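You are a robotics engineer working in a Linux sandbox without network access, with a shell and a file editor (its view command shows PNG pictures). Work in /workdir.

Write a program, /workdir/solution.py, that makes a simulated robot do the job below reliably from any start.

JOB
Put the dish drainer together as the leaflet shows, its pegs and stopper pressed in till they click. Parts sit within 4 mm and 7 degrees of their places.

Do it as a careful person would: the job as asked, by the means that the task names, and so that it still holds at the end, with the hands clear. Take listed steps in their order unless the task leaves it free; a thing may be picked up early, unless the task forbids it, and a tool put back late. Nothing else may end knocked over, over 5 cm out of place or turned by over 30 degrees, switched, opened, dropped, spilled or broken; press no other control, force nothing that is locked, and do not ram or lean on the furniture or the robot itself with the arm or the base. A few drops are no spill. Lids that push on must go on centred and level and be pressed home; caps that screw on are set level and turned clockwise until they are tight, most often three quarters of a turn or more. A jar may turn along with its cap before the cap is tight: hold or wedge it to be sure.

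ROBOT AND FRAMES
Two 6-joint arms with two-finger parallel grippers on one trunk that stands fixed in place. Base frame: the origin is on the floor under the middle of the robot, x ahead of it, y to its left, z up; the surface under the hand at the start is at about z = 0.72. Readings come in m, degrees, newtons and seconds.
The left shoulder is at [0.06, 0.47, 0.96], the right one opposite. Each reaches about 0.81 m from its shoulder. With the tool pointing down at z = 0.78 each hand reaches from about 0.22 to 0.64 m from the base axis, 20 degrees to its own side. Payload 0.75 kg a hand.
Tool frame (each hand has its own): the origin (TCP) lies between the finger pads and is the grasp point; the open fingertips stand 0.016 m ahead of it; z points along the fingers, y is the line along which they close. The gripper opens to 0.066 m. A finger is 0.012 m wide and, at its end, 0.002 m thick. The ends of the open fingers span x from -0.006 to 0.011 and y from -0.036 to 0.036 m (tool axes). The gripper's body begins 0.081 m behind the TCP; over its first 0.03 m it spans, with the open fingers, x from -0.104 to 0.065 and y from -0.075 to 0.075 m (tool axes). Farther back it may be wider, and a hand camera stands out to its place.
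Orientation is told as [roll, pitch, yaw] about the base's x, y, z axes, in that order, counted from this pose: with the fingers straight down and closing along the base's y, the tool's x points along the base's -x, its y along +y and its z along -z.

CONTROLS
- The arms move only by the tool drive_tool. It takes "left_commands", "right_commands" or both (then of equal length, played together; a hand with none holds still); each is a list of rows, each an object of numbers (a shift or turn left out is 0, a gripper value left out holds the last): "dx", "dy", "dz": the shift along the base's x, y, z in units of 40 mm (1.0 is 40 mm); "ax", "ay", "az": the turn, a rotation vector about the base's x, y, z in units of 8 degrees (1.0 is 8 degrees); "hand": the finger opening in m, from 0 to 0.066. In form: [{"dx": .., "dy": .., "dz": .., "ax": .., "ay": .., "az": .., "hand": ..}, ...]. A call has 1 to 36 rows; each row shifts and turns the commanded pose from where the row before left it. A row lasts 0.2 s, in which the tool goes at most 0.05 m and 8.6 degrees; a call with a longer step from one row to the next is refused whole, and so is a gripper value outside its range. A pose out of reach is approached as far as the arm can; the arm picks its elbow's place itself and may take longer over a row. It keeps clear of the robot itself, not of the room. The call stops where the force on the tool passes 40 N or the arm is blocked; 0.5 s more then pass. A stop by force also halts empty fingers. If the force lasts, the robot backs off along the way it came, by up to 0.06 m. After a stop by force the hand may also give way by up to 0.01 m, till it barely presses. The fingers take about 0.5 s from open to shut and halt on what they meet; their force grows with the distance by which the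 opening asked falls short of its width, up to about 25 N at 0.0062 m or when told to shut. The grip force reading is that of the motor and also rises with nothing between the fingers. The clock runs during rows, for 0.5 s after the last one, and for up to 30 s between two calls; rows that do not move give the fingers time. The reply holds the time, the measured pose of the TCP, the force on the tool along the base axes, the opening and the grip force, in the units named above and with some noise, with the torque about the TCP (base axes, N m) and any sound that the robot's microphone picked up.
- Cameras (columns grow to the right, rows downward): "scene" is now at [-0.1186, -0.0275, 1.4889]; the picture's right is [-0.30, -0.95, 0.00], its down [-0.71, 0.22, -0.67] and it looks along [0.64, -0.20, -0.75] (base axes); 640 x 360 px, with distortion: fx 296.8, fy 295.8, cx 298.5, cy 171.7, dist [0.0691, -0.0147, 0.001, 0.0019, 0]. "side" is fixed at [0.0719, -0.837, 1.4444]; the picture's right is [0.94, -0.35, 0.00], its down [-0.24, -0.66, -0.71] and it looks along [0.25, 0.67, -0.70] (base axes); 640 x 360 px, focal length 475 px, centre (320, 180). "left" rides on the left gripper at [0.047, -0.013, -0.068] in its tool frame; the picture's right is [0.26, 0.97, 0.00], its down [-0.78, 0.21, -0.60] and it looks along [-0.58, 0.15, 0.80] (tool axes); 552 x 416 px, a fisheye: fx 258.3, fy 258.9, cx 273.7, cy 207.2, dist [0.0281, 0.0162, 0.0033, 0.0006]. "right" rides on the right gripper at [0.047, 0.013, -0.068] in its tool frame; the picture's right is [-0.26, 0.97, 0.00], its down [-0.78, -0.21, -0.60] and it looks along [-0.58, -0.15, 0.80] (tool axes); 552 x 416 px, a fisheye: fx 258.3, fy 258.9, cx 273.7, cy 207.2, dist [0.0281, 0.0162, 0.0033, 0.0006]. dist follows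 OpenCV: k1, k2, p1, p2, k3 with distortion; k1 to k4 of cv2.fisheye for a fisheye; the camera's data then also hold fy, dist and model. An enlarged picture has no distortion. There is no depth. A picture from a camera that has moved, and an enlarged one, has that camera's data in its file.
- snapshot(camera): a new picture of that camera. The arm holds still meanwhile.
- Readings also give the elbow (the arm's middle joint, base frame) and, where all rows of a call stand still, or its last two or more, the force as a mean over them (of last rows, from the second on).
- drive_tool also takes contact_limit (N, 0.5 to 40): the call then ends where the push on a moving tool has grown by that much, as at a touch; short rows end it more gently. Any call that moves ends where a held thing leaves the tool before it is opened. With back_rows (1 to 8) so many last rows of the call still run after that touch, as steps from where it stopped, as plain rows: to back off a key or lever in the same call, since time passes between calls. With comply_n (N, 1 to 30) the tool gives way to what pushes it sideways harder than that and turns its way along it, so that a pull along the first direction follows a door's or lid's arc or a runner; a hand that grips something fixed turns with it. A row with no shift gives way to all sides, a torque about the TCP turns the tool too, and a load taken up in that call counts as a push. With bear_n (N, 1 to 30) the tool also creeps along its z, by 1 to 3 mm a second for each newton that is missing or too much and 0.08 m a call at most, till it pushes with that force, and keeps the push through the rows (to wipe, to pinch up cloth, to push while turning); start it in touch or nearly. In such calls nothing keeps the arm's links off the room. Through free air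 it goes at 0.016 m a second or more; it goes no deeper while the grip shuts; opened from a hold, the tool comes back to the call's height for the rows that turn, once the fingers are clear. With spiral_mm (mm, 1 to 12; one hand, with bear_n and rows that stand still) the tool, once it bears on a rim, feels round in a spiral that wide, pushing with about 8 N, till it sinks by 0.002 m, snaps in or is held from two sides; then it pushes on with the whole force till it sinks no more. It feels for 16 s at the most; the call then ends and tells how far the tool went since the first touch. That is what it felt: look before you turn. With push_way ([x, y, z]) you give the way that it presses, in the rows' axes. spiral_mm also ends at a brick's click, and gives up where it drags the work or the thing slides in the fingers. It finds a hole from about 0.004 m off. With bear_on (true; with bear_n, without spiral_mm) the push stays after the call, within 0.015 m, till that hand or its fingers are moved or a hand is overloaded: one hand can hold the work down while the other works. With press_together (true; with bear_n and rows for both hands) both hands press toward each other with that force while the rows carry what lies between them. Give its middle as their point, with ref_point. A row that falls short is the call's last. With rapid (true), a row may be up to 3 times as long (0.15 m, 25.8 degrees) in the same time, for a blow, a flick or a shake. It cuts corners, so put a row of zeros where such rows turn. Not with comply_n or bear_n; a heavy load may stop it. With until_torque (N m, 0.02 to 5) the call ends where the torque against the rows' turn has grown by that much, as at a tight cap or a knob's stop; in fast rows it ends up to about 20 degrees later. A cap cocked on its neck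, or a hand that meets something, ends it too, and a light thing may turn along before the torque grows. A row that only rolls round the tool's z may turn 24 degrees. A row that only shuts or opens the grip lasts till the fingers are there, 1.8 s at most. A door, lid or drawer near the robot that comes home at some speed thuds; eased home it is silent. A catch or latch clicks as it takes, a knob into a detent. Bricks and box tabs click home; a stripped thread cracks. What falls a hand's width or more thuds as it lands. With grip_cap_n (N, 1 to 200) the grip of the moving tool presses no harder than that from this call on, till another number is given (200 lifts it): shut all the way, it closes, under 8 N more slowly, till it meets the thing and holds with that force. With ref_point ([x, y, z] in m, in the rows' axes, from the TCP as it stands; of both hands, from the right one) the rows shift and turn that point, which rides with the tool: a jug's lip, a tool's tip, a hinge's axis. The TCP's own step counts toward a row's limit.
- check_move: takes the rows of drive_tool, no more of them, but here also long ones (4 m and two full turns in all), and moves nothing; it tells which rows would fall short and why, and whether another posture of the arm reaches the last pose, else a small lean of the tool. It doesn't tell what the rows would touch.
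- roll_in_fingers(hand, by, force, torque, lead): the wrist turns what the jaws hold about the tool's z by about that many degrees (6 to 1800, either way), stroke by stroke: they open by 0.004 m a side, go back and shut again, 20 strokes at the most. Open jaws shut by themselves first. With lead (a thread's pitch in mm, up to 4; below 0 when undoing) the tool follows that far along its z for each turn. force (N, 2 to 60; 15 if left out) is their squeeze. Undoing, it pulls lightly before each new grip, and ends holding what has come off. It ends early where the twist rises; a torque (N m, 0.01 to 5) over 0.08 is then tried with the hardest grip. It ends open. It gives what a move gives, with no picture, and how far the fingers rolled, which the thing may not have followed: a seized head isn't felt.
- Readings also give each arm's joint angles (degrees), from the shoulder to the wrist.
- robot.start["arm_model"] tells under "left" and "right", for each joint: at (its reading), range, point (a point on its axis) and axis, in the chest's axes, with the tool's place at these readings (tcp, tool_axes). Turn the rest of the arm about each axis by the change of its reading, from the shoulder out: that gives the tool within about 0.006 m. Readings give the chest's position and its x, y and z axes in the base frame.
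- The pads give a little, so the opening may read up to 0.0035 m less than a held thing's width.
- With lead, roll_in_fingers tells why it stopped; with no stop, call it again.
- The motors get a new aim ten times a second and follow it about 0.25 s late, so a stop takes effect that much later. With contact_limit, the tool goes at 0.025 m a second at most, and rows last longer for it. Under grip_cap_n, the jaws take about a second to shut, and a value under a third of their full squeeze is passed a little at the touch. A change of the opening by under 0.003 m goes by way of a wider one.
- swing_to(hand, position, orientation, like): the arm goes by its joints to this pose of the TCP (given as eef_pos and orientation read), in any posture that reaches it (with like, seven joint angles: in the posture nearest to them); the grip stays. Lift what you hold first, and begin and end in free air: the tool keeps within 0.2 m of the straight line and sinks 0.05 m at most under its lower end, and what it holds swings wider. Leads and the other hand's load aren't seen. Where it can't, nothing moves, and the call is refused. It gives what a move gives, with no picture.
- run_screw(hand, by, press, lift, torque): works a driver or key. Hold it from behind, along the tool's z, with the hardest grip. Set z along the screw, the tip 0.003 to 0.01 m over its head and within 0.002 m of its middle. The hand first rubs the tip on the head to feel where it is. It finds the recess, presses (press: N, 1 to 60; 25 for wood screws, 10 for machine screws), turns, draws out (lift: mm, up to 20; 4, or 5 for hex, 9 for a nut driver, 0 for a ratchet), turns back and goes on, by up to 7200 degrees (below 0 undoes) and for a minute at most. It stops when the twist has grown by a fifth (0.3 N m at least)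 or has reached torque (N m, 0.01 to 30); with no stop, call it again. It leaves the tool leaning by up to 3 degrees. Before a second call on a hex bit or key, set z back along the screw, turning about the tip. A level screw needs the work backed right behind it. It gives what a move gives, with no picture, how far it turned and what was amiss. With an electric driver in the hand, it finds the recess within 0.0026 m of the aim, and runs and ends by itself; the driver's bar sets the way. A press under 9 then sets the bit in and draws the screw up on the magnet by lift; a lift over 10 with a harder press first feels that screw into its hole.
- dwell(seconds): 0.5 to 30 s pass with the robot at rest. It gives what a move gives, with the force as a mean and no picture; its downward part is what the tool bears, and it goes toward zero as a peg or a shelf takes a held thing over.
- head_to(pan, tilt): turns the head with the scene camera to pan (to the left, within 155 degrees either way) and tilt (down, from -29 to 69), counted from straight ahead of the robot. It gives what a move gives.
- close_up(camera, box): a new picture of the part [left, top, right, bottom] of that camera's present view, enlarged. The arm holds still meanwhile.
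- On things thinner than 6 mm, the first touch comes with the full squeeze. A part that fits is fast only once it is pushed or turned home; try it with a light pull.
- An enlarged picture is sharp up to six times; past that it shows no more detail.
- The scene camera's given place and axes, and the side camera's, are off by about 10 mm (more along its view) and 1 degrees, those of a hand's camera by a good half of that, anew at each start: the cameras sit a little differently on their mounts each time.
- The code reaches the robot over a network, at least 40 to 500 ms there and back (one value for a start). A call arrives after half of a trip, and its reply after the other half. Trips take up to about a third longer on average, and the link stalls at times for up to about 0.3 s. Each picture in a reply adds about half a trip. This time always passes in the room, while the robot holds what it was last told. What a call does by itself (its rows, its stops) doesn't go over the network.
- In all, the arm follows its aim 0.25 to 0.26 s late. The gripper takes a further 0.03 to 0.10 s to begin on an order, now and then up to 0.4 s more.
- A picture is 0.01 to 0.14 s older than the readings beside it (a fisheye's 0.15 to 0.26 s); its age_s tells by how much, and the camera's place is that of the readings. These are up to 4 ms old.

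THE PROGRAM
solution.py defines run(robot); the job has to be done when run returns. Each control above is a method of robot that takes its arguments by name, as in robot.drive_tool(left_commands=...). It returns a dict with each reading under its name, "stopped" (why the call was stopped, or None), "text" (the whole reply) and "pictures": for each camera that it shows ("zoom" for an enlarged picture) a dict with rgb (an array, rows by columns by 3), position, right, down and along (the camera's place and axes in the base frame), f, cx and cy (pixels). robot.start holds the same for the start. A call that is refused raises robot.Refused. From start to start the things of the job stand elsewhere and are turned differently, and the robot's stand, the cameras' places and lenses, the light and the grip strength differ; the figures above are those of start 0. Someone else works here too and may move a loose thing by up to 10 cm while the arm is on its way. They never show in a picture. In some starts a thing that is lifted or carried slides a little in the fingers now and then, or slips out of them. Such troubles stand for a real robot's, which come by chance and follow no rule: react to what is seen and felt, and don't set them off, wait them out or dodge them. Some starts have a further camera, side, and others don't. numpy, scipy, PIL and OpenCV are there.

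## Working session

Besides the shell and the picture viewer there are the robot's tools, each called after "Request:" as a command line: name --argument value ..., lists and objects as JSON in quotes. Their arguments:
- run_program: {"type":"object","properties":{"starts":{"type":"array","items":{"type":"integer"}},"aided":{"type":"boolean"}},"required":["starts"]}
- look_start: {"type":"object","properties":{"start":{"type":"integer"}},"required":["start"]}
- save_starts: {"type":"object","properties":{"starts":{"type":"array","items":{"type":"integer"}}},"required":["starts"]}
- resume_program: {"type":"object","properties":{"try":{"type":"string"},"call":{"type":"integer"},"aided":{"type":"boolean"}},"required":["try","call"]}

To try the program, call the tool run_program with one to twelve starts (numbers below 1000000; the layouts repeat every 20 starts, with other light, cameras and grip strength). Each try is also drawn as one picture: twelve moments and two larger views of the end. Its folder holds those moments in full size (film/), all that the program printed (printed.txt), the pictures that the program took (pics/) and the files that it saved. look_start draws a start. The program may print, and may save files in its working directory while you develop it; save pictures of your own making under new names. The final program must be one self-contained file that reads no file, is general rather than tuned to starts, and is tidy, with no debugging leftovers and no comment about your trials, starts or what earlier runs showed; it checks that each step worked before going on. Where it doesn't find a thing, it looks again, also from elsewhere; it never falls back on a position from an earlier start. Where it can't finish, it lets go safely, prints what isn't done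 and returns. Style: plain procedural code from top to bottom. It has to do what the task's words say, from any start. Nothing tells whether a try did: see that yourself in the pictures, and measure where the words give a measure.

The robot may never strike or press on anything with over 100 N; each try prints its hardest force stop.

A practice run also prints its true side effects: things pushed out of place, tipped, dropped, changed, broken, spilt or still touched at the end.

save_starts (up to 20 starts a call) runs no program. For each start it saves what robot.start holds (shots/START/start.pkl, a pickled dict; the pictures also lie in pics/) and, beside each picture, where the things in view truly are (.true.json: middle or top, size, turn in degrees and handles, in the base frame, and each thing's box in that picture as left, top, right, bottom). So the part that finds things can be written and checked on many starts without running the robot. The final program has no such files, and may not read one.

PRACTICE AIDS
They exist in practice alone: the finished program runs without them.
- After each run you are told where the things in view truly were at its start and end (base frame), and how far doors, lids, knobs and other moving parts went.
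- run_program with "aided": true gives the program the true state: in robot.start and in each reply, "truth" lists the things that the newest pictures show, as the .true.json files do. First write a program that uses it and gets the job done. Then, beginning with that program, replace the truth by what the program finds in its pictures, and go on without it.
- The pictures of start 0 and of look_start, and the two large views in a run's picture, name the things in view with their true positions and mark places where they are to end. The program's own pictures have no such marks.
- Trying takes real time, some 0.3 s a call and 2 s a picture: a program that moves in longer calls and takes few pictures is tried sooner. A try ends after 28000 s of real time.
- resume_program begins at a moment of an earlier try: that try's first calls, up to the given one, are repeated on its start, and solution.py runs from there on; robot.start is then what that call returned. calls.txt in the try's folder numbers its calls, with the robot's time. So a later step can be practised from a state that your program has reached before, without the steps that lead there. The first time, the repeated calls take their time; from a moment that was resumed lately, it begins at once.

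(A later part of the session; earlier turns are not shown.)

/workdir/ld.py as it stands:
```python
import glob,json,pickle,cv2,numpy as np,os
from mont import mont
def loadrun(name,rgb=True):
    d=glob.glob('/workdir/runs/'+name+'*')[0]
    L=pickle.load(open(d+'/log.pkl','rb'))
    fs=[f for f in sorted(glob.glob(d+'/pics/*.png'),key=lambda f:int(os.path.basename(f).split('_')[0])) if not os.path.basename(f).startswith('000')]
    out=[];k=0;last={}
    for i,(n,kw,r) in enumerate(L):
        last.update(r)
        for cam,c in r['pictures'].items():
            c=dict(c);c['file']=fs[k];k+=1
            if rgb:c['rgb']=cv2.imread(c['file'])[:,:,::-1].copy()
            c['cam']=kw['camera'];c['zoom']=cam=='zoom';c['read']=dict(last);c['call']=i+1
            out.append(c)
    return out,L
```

```bash
cd /workdir; cat src/j_act.py src/z_dev.py; cat ed.py lk.py fd.py
```

```text
# ---------------------------------------------------------------- handling the parts

DOUBTS = (2.5, 5), (6, 10), (12, 18)
COMFORTABLE_REACH, PULL = .56, 43 * MM


def see(name, cameras, helpers=(), points=None):
    """Looks at a part and at others that help to judge its place, with ever more doubt about any that is amiss.

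    Tells whether the part is where it should be, or at least hidden."""
    pics = [take_picture(camera, corners(name, 25 * MM) if points is None else points) for camera in cameras]
    names = [*helpers, name]
    doubts = {n: list(DOUBTS if n in (name, 'tray') else DOUBTS[:1]) for n in names}
    while True:
        amiss = next((n for n, verdict in absorb(pics, names).items() if verdict == 'amiss'), None)
        if amiss is None:
            return True
        if doubts[amiss]:
            step = doubts[amiss].pop(0)
            doubt_part(amiss, *step)
            if PARTS[amiss]['seat'] and 'tray' in names:
                doubt_part('tray', *DOUBTS[0])
        elif amiss == name:
            return False
        elif amiss == 'tray':
            raise Trouble('the tray is not where it was')
        else:
            names.remove(amiss)


def forget(name):
    PARTS[name].update(known=False, seat=None)
    STATE['surveyed'] = False


def see_loose(name, cameras, helpers=()):
    if not see(name, cameras, helpers):
        if not holder_of(name):
            forget(name)
        raise Trouble(f'the {name} is not where it was')


def is_holding(hand):
    arm = ARMS[hand]
    return arm['opening'] > .8 * MM and -5 * MM < arm['opening'] - arm['grip']['width'] < 3.5 * MM


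def see_held(hand, cameras, helpers=(), points=None, slip=(.2, .5)):
    name = ARMS[hand]['holds']
    doubt_part(name, *slip)
    if not is_holding(hand) or not see(name, cameras, helpers, points):
        ARMS[hand]['unsure'] = True
        raise Trouble(f'the {name} has slipped in the {hand} hand')


def set_fingers(hand, opening):
    take_readings(STATE['robot'].drive_tool(**{hand + '_commands': [dict(hand=float(opening)), dict(dz=0), dict(dz=0)]}))


def peck(hand, goal, way, distance, step=2 * MM, free=True):
    """Goes to a pose from some distance along way, so that every joint takes up its play before the end."""
    start = shifted(goal, way * distance)
    path = straight_line(hand, start, goal, step)
    change = path[-1] - joints_for(hand, start)
    slack = np.where(change > 0, 1, -1) * np.maximum(.35 * DEG - abs(change), 0)
    first = joints_for(hand, start) - slack
    clear = joints_for(hand, shifted(tool_pose(hand), way * max(0, (start - tool_pose(hand))[:3, 3] @ way)))
    path = path - np.outer(np.clip(1 - np.arange(1, len(path) + 1) / (.5 * len(path)), 0, 1), slack)
    follow(hand, np.vstack([(ARMS[hand]['q'] + clear) / 2, clear, first, first, path]), free=free)


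def neighbours(name):
    """The two nearest parts that stand close to this one."""
    cloud = apply(place(name), SHAPES[kind_of(name)]['cloud'])
    gaps = [(clearance(SHAPES[kind_of(n)], apply(inv(place(n)), cloud), .1).min(), n)
            for n, part in PARTS.items() if n not in (name, 'tray') and part['known']]
    return [n for gap, n in sorted(gaps)[:2] if gap < .08]


def pick_up(hand, name, grip, spin):
    """Takes a part from where it stands, or from the other hand."""
    arm, giver = ARMS[hand], holder_of(name)

    def target():
        return place(name) @ spin @ grip['T']

    if not giver:
        make_way(hand, [target(), backed(target(), BACK)])
    arm['failed'].append(joints_for(hand, target()))
    arm['grip'] = grip
    travel(hand, backed(target(), BACK), grip['opening'])
    see_loose(name, [hand, giver or 'scene'], neighbours(name))
    if hand_gap(hand, target(), grip['opening'], obstacles(hand, name)) < -2 * MM:
        raise Trouble(f'there is no room to take the {name} this way')
    glide(hand, backed(target(), 22 * MM))
    see_loose(name, [hand])
    for _ in range(4):
        peck(hand, target(), -target()[:3, 2], 20 * MM, 4 * MM)
        see_loose(name, [hand])
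        miss = difference(tool_pose(hand), target())
        if np.linalg.norm(miss[:3]) < 2 * MM and np.linalg.norm(miss[3:]) < 2.5 * DEG:
            break
    in_hand, rise = inv(tool_pose(hand)) @ place(name) @ spin, lift_height(name)
    set_fingers(hand, 0)
    if not is_holding(hand):
        doubt_part(name, *DOUBTS[1])
        raise Trouble(f'the {hand} hand has missed the {name}')
    if giver:
        set_fingers(giver, ARMS[giver]['grip']['opening'])
        ARMS[giver]['holds'] = None
    arm.update(holds=name, unsure=False)
    believe(name, shifted(in_hand, -EY * apply(in_hand, grip['point'])[1]), np.zeros((6, 6)))
    doubt_part(name, 1, 2.5)
    if giver:
        glide(giver, backed(tool_pose(giver), BACK), 6 * MM)
    else:
        glide(hand, raised(tool_pose(hand), rise), 4 * MM)
    see_held(hand, [hand])
    arm['failed'].pop()
    STATE['snapped'] = False


def let_go(hand):
    arm = ARMS[hand]
    name, T = arm['holds'], place(arm['holds'])
    set_fingers(hand, arm['grip']['opening'])
    arm['holds'] = None
    believe(name, T, part_spread(kind_of(name), T, 1.2, 2))


def put_down(hand, T):
    """Sets the held part down at a free place."""
    name = ARMS[hand]['holds']
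    make_way(hand, [T @ inv(VALUES[name]), raised(T, .08) @ inv(VALUES[name])])
    travel(hand, raised(T, 25 * MM) @ inv(VALUES[name]))
    doubt_part(name, .7, 1.5)
    see(name, [hand, 'scene'])
    glide(hand, raised(T, -2 * MM) @ inv(VALUES[name]), 2.5 * MM, free=False)
    let_go(hand)
    glide(hand, backed(tool_pose(hand), BACK), 6 * MM)
    doubt_part(name, *DOUBTS[0])
    see_loose(name, [hand, 'scene'])


def hand_over(giver, relay):
    name, taker = ARMS[giver]['holds'], OTHER[giver]
    tool = relay['pose'] @ inv(VALUES[name])
    make_way(giver, [tool])
    travel(giver, tool)
    see_held(giver, [giver, 'scene'], slip=(.7, 1.5))
    pick_up(taker, name, relay['grip'], relay['spin'])


def misfit(name, seat):
    """How far each foot of a part is from where it would be in the seat."""
    kind, T = seat[0], place(name)
    return apply(T, FEET[kind]) - apply(nearest_alike(kind, seat_pose(seat), T), FEET[kind])


def sits_well(name, seat):
    return (np.linalg.norm(misfit(name, seat), axis=1).max() < 3.2 * MM
            and angle(place(name)[:3, 2], seat_pose(seat)[:3, 2]) < 5.5 * DEG)


def tool_over(name, seat, height):
    """The pose of the tool that has the held part this high over its place in the seat."""
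    return raised(nearest_alike(seat[0], seat_pose(seat), place(name)), height) @ inv(VALUES[name])


def push(hand, goal, force):
    """Goes to a pose nearby, and bears straight down with about this force if it is held up."""
    start, q = ARMS[hand]['q'], joints_for(hand, goal)
    step = q - start - jacobian(hand, q)[2] * force / STIFFNESS
    way = np.sign(step) * (abs(step) > .1 * DEG)
    rows = 4 + int(np.linalg.norm(difference(goal, tool_pose(hand))[:3]) / (2.5 * MM))
    send(hand, [start + step * min(1, k / rows) + lead(hand, q, way) for k in range(1, rows + 3)])


def press_home(hand, name, seat):
    """Takes a part that has found its way in down to the bottom, pressing harder only where it sticks."""
    clicks, force, step = seat[0] in ROUND, 1.0, 4 * MM
    while force < (18 if clicks else 7) and not (clicks and STATE['snapped']):
        height = misfit(name, seat)[:, 2].mean()
        push(hand, tool_over(name, seat, max(height - step, -1.5 * MM)), force)
        sunk = height - misfit(name, seat)[:, 2].mean()
        if height - sunk < 1.5 * MM and force > 2 and not clicks:
            break
        if sunk < 1.5 * MM or height - sunk < 1.5 * MM:
            force += 2
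        step = np.clip(2 * sunk, 2.5 * MM, 5 * MM if clicks else 16 * MM)
    send(hand, [ARMS[hand]['q'] + lead(hand, ARMS[hand]['q'], 0)] * 2)
    doubt_part('tray', .3, .5)


def draw_tray_nearer(hand, name):
    """Slides a tray that stands too far off along the board, by the rail that has just gone in."""
    start, way = tool_pose(hand), -EX * (PULL + VALUES['tray'][0, 3])
    glide(hand, shifted(start, way), 2 * MM, free=False)
    VALUES['tray'] = shifted(VALUES['tray'], (tool_pose(hand) - start)[:3, 3] * [1, 1, 0])
    doubt_part('tray', 4, 6)


def insert(hand, name, seat, goal):
    """Brings the held part to its seat, finds the way in under the cameras' eyes, and presses it home."""
    kind, arm, helpers = seat[0], ARMS[hand], ['tray', *bearers(seat)]
    depth, hover = DEPTHS[kind], raised(goal, DEPTHS[kind] + HOVER) @ inv(VALUES[name])

    def round_feet(size):
        return np.vstack([box(p, size) for p in apply(raised(seat_pose(seat), depth + 4 * MM), FEET[kind])])

    def have_a_look(*slip):
        see_held(hand, cameras, helpers, np.vstack([corners(name, 8 * MM), round_feet((.06, .06, .03))]), *slip)

    def is_in():
        return misfit(name, seat)[:, 2].max() < depth - 2.8 * MM

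    cameras = [hand, 'scene'] + [OTHER[hand]] * watch(OTHER[hand], round_feet((.02, .02, .004)), hover)
    arm['failed'].append(joints_for(hand, hover))
    travel(hand, hover)
    have_a_look((.7, 1.5))
    peck(hand, tool_over(name, seat, depth + 4 * MM), EZ, 8 * MM)
    have_a_look()
    for attempt in range(12):
        peck(hand, tool_over(name, seat, depth - 5 * MM), EZ, 11 * MM, 1.5 * MM, False)
        if is_in() or attempt % 2:
            have_a_look()
        if is_in():
            break
    else:
        raise Trouble(f'the {name} does not find its way in')
    for _ in range(2):
        press_home(hand, name, seat)
        have_a_look((1, 1.5))
        if STATE['snapped'] or kind not in ROUND and misfit(name, seat)[:, 2].max() < 2 * MM:
            break
    if seat == ('rail', 0) and -VALUES['robot'][0, 3] > COMFORTABLE_REACH and sits_well(name, seat):
        draw_tray_nearer(hand, name)
        have_a_look((1, 1.5))
    leave_in_seat(hand, name, seat, cameras)
    arm['failed'].pop()


def leave_in_seat(hand, name, seat, cameras):
    """Lets go of a part, and notes it as seated if it has clicked or is seen to sit well."""
    def note_seated(T):
        PARTS[name]['seat'] = seat
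        believe(name, inv(VALUES['tray']) @ T, part_spread(seat[0], T, .4, .6))

    let_go(hand)
    if seat[0] in ROUND and STATE['snapped']:
        note_seated(seat_pose(seat))
    glide(hand, backed(tool_pose(hand), BACK), 6 * MM)
    if not PARTS[name]['seat']:
        see_loose(name, cameras, ['tray', *bearers(seat)])
        if not sits_well(name, seat) or seat[0] in ROUND and misfit(name, seat)[0, 2] > .8 * MM:
            raise Trouble(f'the {name} does not sit well')
        note_seated(place(name))


# ---- development hooks
import pickle, time, os, sys, zlib
np.set_printoptions(precision=2, suppress=True, linewidth=220)
DEV = dict(n=0, pics=0, calls=0, log=[], t0=time.process_time(), clock=0)
class Spy:
    def __init__(s, r): s.r = r; s.start = r.start; s.Refused = r.Refused
    def __getattr__(s, n):
        def f(**kw):
            r = getattr(s.r, n)(**kw); DEV['calls'] += 1
            if 'clock' in r: DEV['clock'] = r['clock']
            if 'truth' in r: DEV['truth'] = list({(t['name'], tuple(np.round(t['centre'], 2))): t for t in (DEV.get('truth', []) if n == 'close_up' else []) + r['truth']}.values())
            if r.get('heard') or r.get('stopped'): say(n, 'HEARD', r.get('heard'), 'STOPPED', r.get('stopped'))
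            for p in r.get('pictures', {}).values(): DEV['pics'] += 1; p['no'] = DEV['pics']
            DEV['log'].append((n, kw, {k: v for k, v in r.items() if k != 'pictures'}))
            return r
        return f
def say(*a): print(f"[{DEV['calls']} {DEV['clock']:.0f}s]", *a, flush=True)
def devstate():
    return dict(V=dict(VALUES), S=dict(SLOTS), P=PARTS, F=[([k for k in HOLDERS if HOLDERS[k] is s][0], T) for s, T in FIXTURES], A=ARMS,
                ST={k: v for k, v in STATE.items() if k not in ('robot', 'survey', 'first survey')})
def devload(d):
    for a, b in ((VALUES, d['V']), (SLOTS, d['S']), (PARTS, d['P']), (ARMS, d['A'])): a.clear(); a.update(b)
    STATE.update(d['ST']); FIXTURES[:] = [(HOLDERS[k], T) for k, T in d['F']]
def meta(p): return {k: v for k, v in p.items() if k not in ('rgb', 'smooth') and not isinstance(k, tuple)}
def keep_look(n, pics, names):
    if DEV.get('save', True):
        os.makedirs('looks', exist_ok=True)
        jp = [cv2.imencode('.jpg', np.ascontiguousarray(p['rgb'][:, :, ::-1]), [1, 96, cv2.IMWRITE_JPEG_SAMPLING_FACTOR, cv2.IMWRITE_JPEG_SAMPLING_FACTOR_444])[1] for p in pics]
        open(f"looks/{n}.pkl", 'wb').write(zlib.compress(pickle.dumps(dict(devstate(), pics=[meta(p) for p in pics], jp=jp, names=names, truth=DEV.get('truth'))), 1))
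_survey_picture = survey_picture
def survey_picture():
    p = _survey_picture(); DEV['s'] = DEV.get('s', 0) + 1; keep_look(f"s{DEV['s']}", [p], []); say('survey', DEV['s']); return p
_absorb, _match, _follow = absorb, match, follow
def match(pics, names):
    r = _match(pics, names); DEV['res'].append((names, r)); return r
def absorb(pics, names, *a, **k):
    DEV['n'] += 1; DEV['res'] = []; t0 = time.process_time()
    if pics[0]['rgb'].shape[1] < 900: keep_look(DEV['n'], pics, names)
    before = {h: tool_pose(h) for h in HANDS}
    out = _absorb(pics, names, *a, **k)
    n, r = DEV['res'][0]
    s = ' '.join(f"{pics[t['view']]['camera'][0]}:{n[t['thing']].replace(' ','')}={t['good'].sum()}/{len(t['good'])}" for t in r['terms'])
    d = ' '.join(f"{h[0]}{np.linalg.norm(x[:3]) / MM:.1f}mm/{np.linalg.norm(x[3:]) / DEG:.2f}" for h in HANDS for x in [difference(tool_pose(h), before[h])] if any(p['camera'] == h for p in pics))
    say(f"L{DEV['n']}", s, f"odd {r['odd']:.1f}", d, ' '.join(f'{k}:{v.upper()}' for k, v in out.items() if v != 'seen'), f'{time.process_time() - t0:.1f}s')
    DEV['log'].append(('look', DEV['n'], {h: (ARMS[h]['q'], joint_errors(h, ARMS[h]['q'], VALUES), tool_pose(h)) for h in HANDS}))
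    DEV['res'] = []
    return out
def follow(hand, path, *a, **k):
    q0 = ARMS[hand]['q']; l = ARMS[hand]['learnt'].copy(); out = _follow(hand, path, *a, **k)
    DEV['log'].append(('follow', hand, (q0, np.array(path), ARMS[hand]['q'], l)))
    return out
def wrap(fn, before=None, after=None):
    f = globals()[fn]
    def g(*a, **k):
        if before: say(*before(*a, **k))
        out = f(*a, **k)
        if after: say(*after(out, *a, **k))
        return out
    globals()[fn] = g
def fitline():
    h = next((h for h in HANDS if ARMS[h]['holds']), None); seat = DEV.get('seat')
    if not h or not seat: return ''
    n = ARMS[h]['holds']; m = misfit(n, seat) / MM
    return f"{m.round(1).ravel()} tilt {(place(n)[:2, 2] / DEG).round(1)}" if abs(m[:, :2]).max() < 30 else ''
def last_force(h): return next(r for n, _, r in DEV['log'][::-1] if n == 'drive_tool')[h + '_contact_force']
def _adv(seat): DEV['seat'] = seat; return '=====', seat
wrap('advance', _adv)
wrap('choose_pickup', None, lambda o, seat: ('PICK', o[0], o[1], 'cost %.1f' % STATE['cost'], o[2]['point'] / MM, 'z', (place(o[1]) @ o[3] @ o[2]['T'])[:3, 2], 'at', place(o[1])[:3, 3] / MM, 'axis', place(o[1])[:3, 2]))
wrap('set_fingers', None, lambda o, h, w: ('fingers', h, round(w / MM), '->', round(ARMS[h]['opening'] / MM, 1)))
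wrap('peck', None, lambda o, h, goal, *a, **k: ('peck', fitline() or (inv(goal) @ tool_pose(h))[:3, 3] / MM))
wrap('push', None, lambda o, h, goal, f: ('push', f, fitline(), last_force(h)))
wrap('see_held', None, lambda o, *a, **k: ('held', fitline()))
wrap('hand_over', lambda h, r: ('HANDOVER', h, round(r['cost'], 1), r['grip']['point'] / MM))
wrap('put_down', lambda h, T: ('PUTDOWN', h, T[:3, 3] / MM, T[:3, 2]))
wrap('insert', lambda h, n, seat, G: ('INSERT', h, n, 'z', (G @ inv(VALUES[n]))[:3, 2], 'q', (joints_for(h, G @ inv(VALUES[n])) / DEG).round(0)))
wrap('inspect', lambda n: ('INSPECT', n, place(n)[:3, 3] / MM, place(n)[:3, 2]), lambda o, n: ('inspected', PARTS[n]['known'], place(n)[:3, 3] / MM, place(n)[:3, 2]))
wrap('survey', None, lambda o: ('surveyed; missing', [n for n, p in PARTS.items() if not p['known']], 'unsure', [n for n, p in PARTS.items() if not p['sure']]))
wrap('leave_in_seat', None, lambda o, h, n, seat, c: ('SEATED', n, (misfit(n, seat) / MM).round(1).ravel(), 'tilt', (place(n)[:2, 2] / DEG).round(1), 'tray', (VALUES['tray'][:2, 3] / MM).round(1), round(rotvec(VALUES['tray'][:3, :3])[2] / DEG, 1)))
wrap('recover', lambda: ('RECOVER',))
wrap('check_assembly', lambda: ('CHECK',))
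_say = say; LINES = []
def say(*a):
    LINES.append(f"[{DEV['calls']} {DEV['clock']:.0f}s] " + ' '.join(str(x) for x in a)); DEV['out'].write(LINES[-1] + '\n'); DEV['out'].flush()
DEV['out'] = sys.stdout
_print = print
def print(*a, **k):
    if DEV['out'] is not sys.stdout: say('PRINT', *a)
    _print(*([f"[{DEV['calls']} {DEV['clock']:.0f}s]"] if DEV['out'] is not sys.stdout else []), *a, **k)
_run = run
def run(robot):
    DEV['out'] = open('out.txt', 'w')
    try: _run(Spy(robot))
    finally:
        open('log.pkl', 'wb').write(zlib.compress(pickle.dumps([(n, a, {k: v for k, v in b.items() if k != 'text'} if isinstance(b, dict) else b) for n, a, b in DEV['log']]))); print('cpu', round(time.process_time() - DEV['t0']))
def sub(f,a,b,n=1):
    s=open(f).read(); assert s.count(a)>=1,(f,a); open(f,'w').write(s.replace(a,b) if n==0 else s.replace(a,b,n))
def cut(f,start,end,new):
    s=open(f).read(); i=s.index(start); j=s.index(end,i) if end else len(s); open(f,'w').write(s[:i]+new+s[j:])
import glob
A,B,C,D,E,F,G,H,I,J,K,Z=[(glob.glob(f'/workdir/src/{c}_*.py') or [None])[0] for c in 'abcdefghijkz']
# python lk.py RUN n1 n2 ... : redo logged looks and draw them
from dev import *
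import zlib
def run(r): pass
use(*[f[4] for f in sorted(glob.glob('src/[a-y]_*.py'))],'z')
DEV['save']=False
def load(runname,n):
    d=pickle.loads(zlib.decompress(open(glob.glob(f'/workdir/runs/{runname}*')[0]+f'/looks/{n}.pkl','rb').read()));devload(d)
    return [dict(p,rgb=cv2.imdecode(j,1)[:,:,::-1].copy()) for p,j in zip(d['pics'],d['jp'])],d['names']
def redo(runname,n,W=640):
    pics,names=load(runname,n);DEV['n']=n-1;keep=[]
    global _match
    m0=_match
    def m(p,nm): r=m0(p,nm);keep.append(r);return r
    _match=m;absorb(pics,names);_match=m0
    ims=[]
    for p in pics:
        s=min(W/p['rgb'].shape[1],W*.75/p['rgb'].shape[0]) if p['rgb'].shape[1]<900 else 1
        im=draw(p,keep[0]['terms'],s);cv2.putText(im,f"{n} {p['camera']}",(3,14),0,.5,(0,255,255),1);ims.append(im)
    return ims
if __name__=='__main__':
    ims=[i for n in sys.argv[2:] for i in redo(sys.argv[1],int(n))]
    show(ims,min(3,len(ims)))
# python fd.py runs... : offline detection on first survey; world state saved to worlds/
from lk import *
import contextlib,io
KIND={'bamboo rail':'rail','plate hoop':'hoop','glass peg':'peg','cup divider':'divider','cutlery cup':'cup','drain stopper':'stopper'}
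def overlay(pic,names=None,crop=True):
    cams,b=world();im=np.ascontiguousarray(pic['rgb'][:,:,::-1]).copy();th=list(b.values());uvs=[]
    for k,n in enumerate(b):
        if n in PARTS or n=='tray':
            r=visible_samples(pic,cams[pic['camera']],th,k,150);uv=project(pic,apply(inv(cams[pic['camera']])@th[k][1],r[:,:3]));uvs.append(uv)
            for u in uv: cv2.circle(im,tuple((u*4).round().astype(int).tolist()),4,(0,0,255),-1,cv2.LINE_AA,2)
    uv=np.vstack(uvs);lo=np.maximum(uv.min(0)-60,0).astype(int);hi=(uv.max(0)+60).astype(int)
    return im[lo[1]:hi[1],lo[0]:hi[0]] if crop else im
_tp=tried_pose
def tried_pose(pic,kind,T):
    m,U=_tp(pic,kind,T);DEV['m'].setdefault(kind,[]).append(round(m*100)) if m else 0;return m,U
import lk;lk.tried_pose=tried_pose
def detect(r):
    DEV['m']={}
    pics,_=load(r,'s1');pic=pics[0];t0=time.time()
    PARTS.clear();PARTS.update({f'{k} {i+1}':dict(kind=k,known=False,seat=None) for k,n in KIT.items() for i in range(n)})
    with contextlib.redirect_stdout(io.StringIO()):
        ok=find_tray(pic);t1=time.time();find_parts(pic,table_spots())
    f=glob.glob(f'/workdir/runs/{r}*')[0]
    n=int(f.split('start')[1]);th=truthlib.things(n%20);s=''
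    B=np.add([t['centre'] for t in th if t['name']=='cup divider'][0],[.05,.245,0]);B[2]=.73
    for n,p in PARTS.items():
        if not p['known']: s+=f' MISSING {n}';continue
        c=apply(place(n),SHAPES[p['kind']]['middle'])+B
        e=min((c-t['centre'] for t in th if KIND.get(t['name'])==p['kind']),key=np.linalg.norm)/MM
        if np.linalg.norm(e)>6 or p['kind']=='stopper': s+=f" {n}{e.round(0)} tilt {angle(place(n)[:3,2],EZ)/DEG:.0f}"
    print(r,ok,((VALUES['robot'][:3,3]+B)/MM).round(0),s,f'{t1-t0:.0f}+{time.time()-t1:.0f}s',flush=True)
    if os.environ.get('V'): print({k:v[:14] for k,v in DEV['m'].items() if k in os.environ['V']})
    os.makedirs('worlds',exist_ok=True);pickle.dump(devstate(),open(f'worlds/{int(f.split("start")[1])%20}.pkl','wb'))
    return overlay(pic)
if __name__=='__main__':
    show([detect(r) for r in sys.argv[1:]],2)
```

```bash
cd /workdir; ls; ls runs | tr '\n' ' '; cat dev.py; cat truthlib.py; cat dg.py | head -60; ls runs/017_start200 runs/017_start200/looks | head -40
```

```text
an1.py
an2.py
an3.py
an4.py
an5.py
an6.py
an7.py
an8.py
ba2.py
ba_base.py
ba_f.py
ba_fing.py
ba_p.py
dev.py
dg.py
e1.py
e2.py
e3.py
e4.py
e5.py
ed.py
exp1.py
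exp2.py
exp3.py
exp4.py
explib.py
explib2.py
fd.py
fda.sh
kin.py
ld.py
lk.py
mont.py
mos.py
o1.txt
o2.txt
pics
pl.py
runs
sba.py
shots
simstart.py
solution.py
src
src_old
start0
t.py
truthlib.py
vis0.py
viscore.py
worlds
002_start3 003_start3 004_start0 005_start12 006_start0 006_start1 006_start3 007_start21 007_start22 007_start23 007_start27 007_start30 007_start32 008_start41 009_start20 009_start24 009_start25 009_start26 009_start28 009_start29 009_start31 010_start33 010_start34 010_start35 010_start36 010_start37 010_start38 010_start39 011_start42 012_start42 013_start42 014_start42 015_start1 016_start102 016_start103 016_start107 016_start108 016_start109 016_start110 016_start112 016_start114 016_start116 016_start119 017_start200 017_start201 import glob,sys,time
import numpy as np
np.set_printoptions(precision=2,suppress=True,linewidth=200)
from ld import *
import truthlib
def use(*names):
    g=sys._getframe(1).f_globals
    for n in names:
        f=glob.glob(f'/workdir/src/{n}_*.py')[0]; exec(compile(open(f).read(),f,'exec'),g)
def draw(pic,terms,s=1):
    im=cv2.resize(np.ascontiguousarray(pic['rgb'][:,:,::-1]),None,fx=s,fy=s,interpolation=cv2.INTER_CUBIC)
    for t in terms:
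        if t['pic'] is pic:
            for i,u in enumerate(t['uv']):
                g=t['good'][i] if 'good' in t else True
                if 'miss' in t: u=u+t['normal'][i]*(t['offset'][i]-t['miss'][i])
                cv2.circle(im,tuple(np.round(((u+.5)*s-.5)*4).astype(int).tolist()),3,(0,255,0) if g else (0,0,255),-1,cv2.LINE_AA,2)
    return im
def show(ims,cols=2,scale=1): mont(ims,cols,'/workdir/pics/a.png',scale)
import json,pickle,glob
def things(i):
    th={}
    for f in glob.glob(f'/workdir/shots/{i}/pics/*.true.json'):
        for t in json.load(open(f))['things']:
            th[(t['name'],tuple(t['centre']))]=t
    return [th[k] for k in sorted(th)]
from pl import *
def prefill(i,seat):
    load_world(i)
    for s in SEATS[:SEATS.index(seat)]:
        name=next(n for n,p in PARTS.items() if p['kind']==s[0] and not p['seat']);VALUES[name]=inv(VALUES['tray'])@seat_pose(s);PARTS[name]['seat']=s
        if s==('rail',0) and VALUES['robot'][0,3]<-.56: VALUES['tray']=pose([-.044,0,0])
def blame(hand,tool,op,name):
    out=[]
    for n,b in world()[1].items():
        if n.split()[0] in HANDS or n in(name,'board'): continue
        cl=cloud_of([b])
        for hn,(body,T) in hand_bodies(hand,tool,op).items(): out.append((clearance(body,apply(inv(T),cl)).min(),hn.split()[1],n))
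    for hn,(body,T) in hand_bodies(hand,tool,op).items(): out.append((ground_gap(apply(T,body['points'])),hn.split()[1],'surr'))
    g=min(out);return f'{g[0]/MM:.0f} {g[1]} {g[2]}'
def report(st,name,n=6):
    idx=np.argwhere(np.isfinite(st['cost']));rows=[]
    for g,k in idx[:3000]:
        gp=min(hand_gap(st['hand'],T,st['grips'][g]['opening'],st['cloud']) for T in (st['tools'][g,k],backed(st['tools'][g,k],BACK)))
        rows.append((-gp,g,k))
    print(st['hand'],len(idx),'reachable')
    for gp,g,k in sorted(rows)[:n]:
        T=st['tools'][g,k];print('  gap %.1f cost %.1f'%(-gp/MM,st['cost'][g,k]),st['grips'][g]['point']/MM,'z',T[:3,2],'x',T[:3,0],(joints_for(st['hand'],T)/DEG).round(0),blame(st['hand'],T,st['grips'][g]['opening'],name))
if __name__=='__main__':
  for i,seat in ((12,('rail',1)),(14,('rail',1)),(12,('peg',0)),(14,('peg',1))):
    prefill(i,seat);print('==',i,seat);name=next(n for n,p in PARTS.items() if p['kind']==seat[0] and not p['seat'])
    for h in HANDS: report(seat_station(h,GRIPS[seat[0]],name,seat),name,4)
  for i in (2,3,7,19):
    load_world(i);print('==',i,place('stopper 1')[:3,3]/MM,place('stopper 1')[:3,2],{n:(place(n)[:3,3]/MM).round() for n in ('cup 1','rail 1','rail 2')})
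    for h in HANDS: report(source_station(h,'stopper 1'),'stopper 1',4)
def topview(title=''):
    im=np.full((380,640,3),255,np.uint8);s=.6
    def px(P): return np.c_[320-P[:,1]*s/MM,170-P[:,0]*s/MM].astype(np.int32)
    for n,(b,T) in world()[1].items():
        if n.split()[0] in HANDS: continue
        if n=='board': cv2.polylines(im,[cv2.convexHull(px(apply(T,b['points'])))],True,(0,120,200));continue
        for u in px(apply(T,b['cloud'])): cv2.circle(im,tuple(u.tolist()),0,(0,0,255) if 'stopper' in n else (0,0,0))
    cv2.putText(im,f"{title} {(-VALUES['robot'][:2,3]).round(3)}",(5,15),0,.5,(255,0,0));return im
runs/017_start200:
calls.txt
film
film.png
log.pkl
looks
out.txt
pics
printed.txt
solution.py

runs/017_start200/looks:
10.pkl
11.pkl
12.pkl
13.pkl
14.pkl
15.pkl
16.pkl
17.pkl
18.pkl
19.pkl
2.pkl
20.pkl
21.pkl
22.pkl
23.pkl
24.pkl
25.pkl
26.pkl
27.pkl
28.pkl
29.pkl
3.pkl
30.pkl
31.pkl
32.pkl
33.pkl
34.pkl
35.pkl
```

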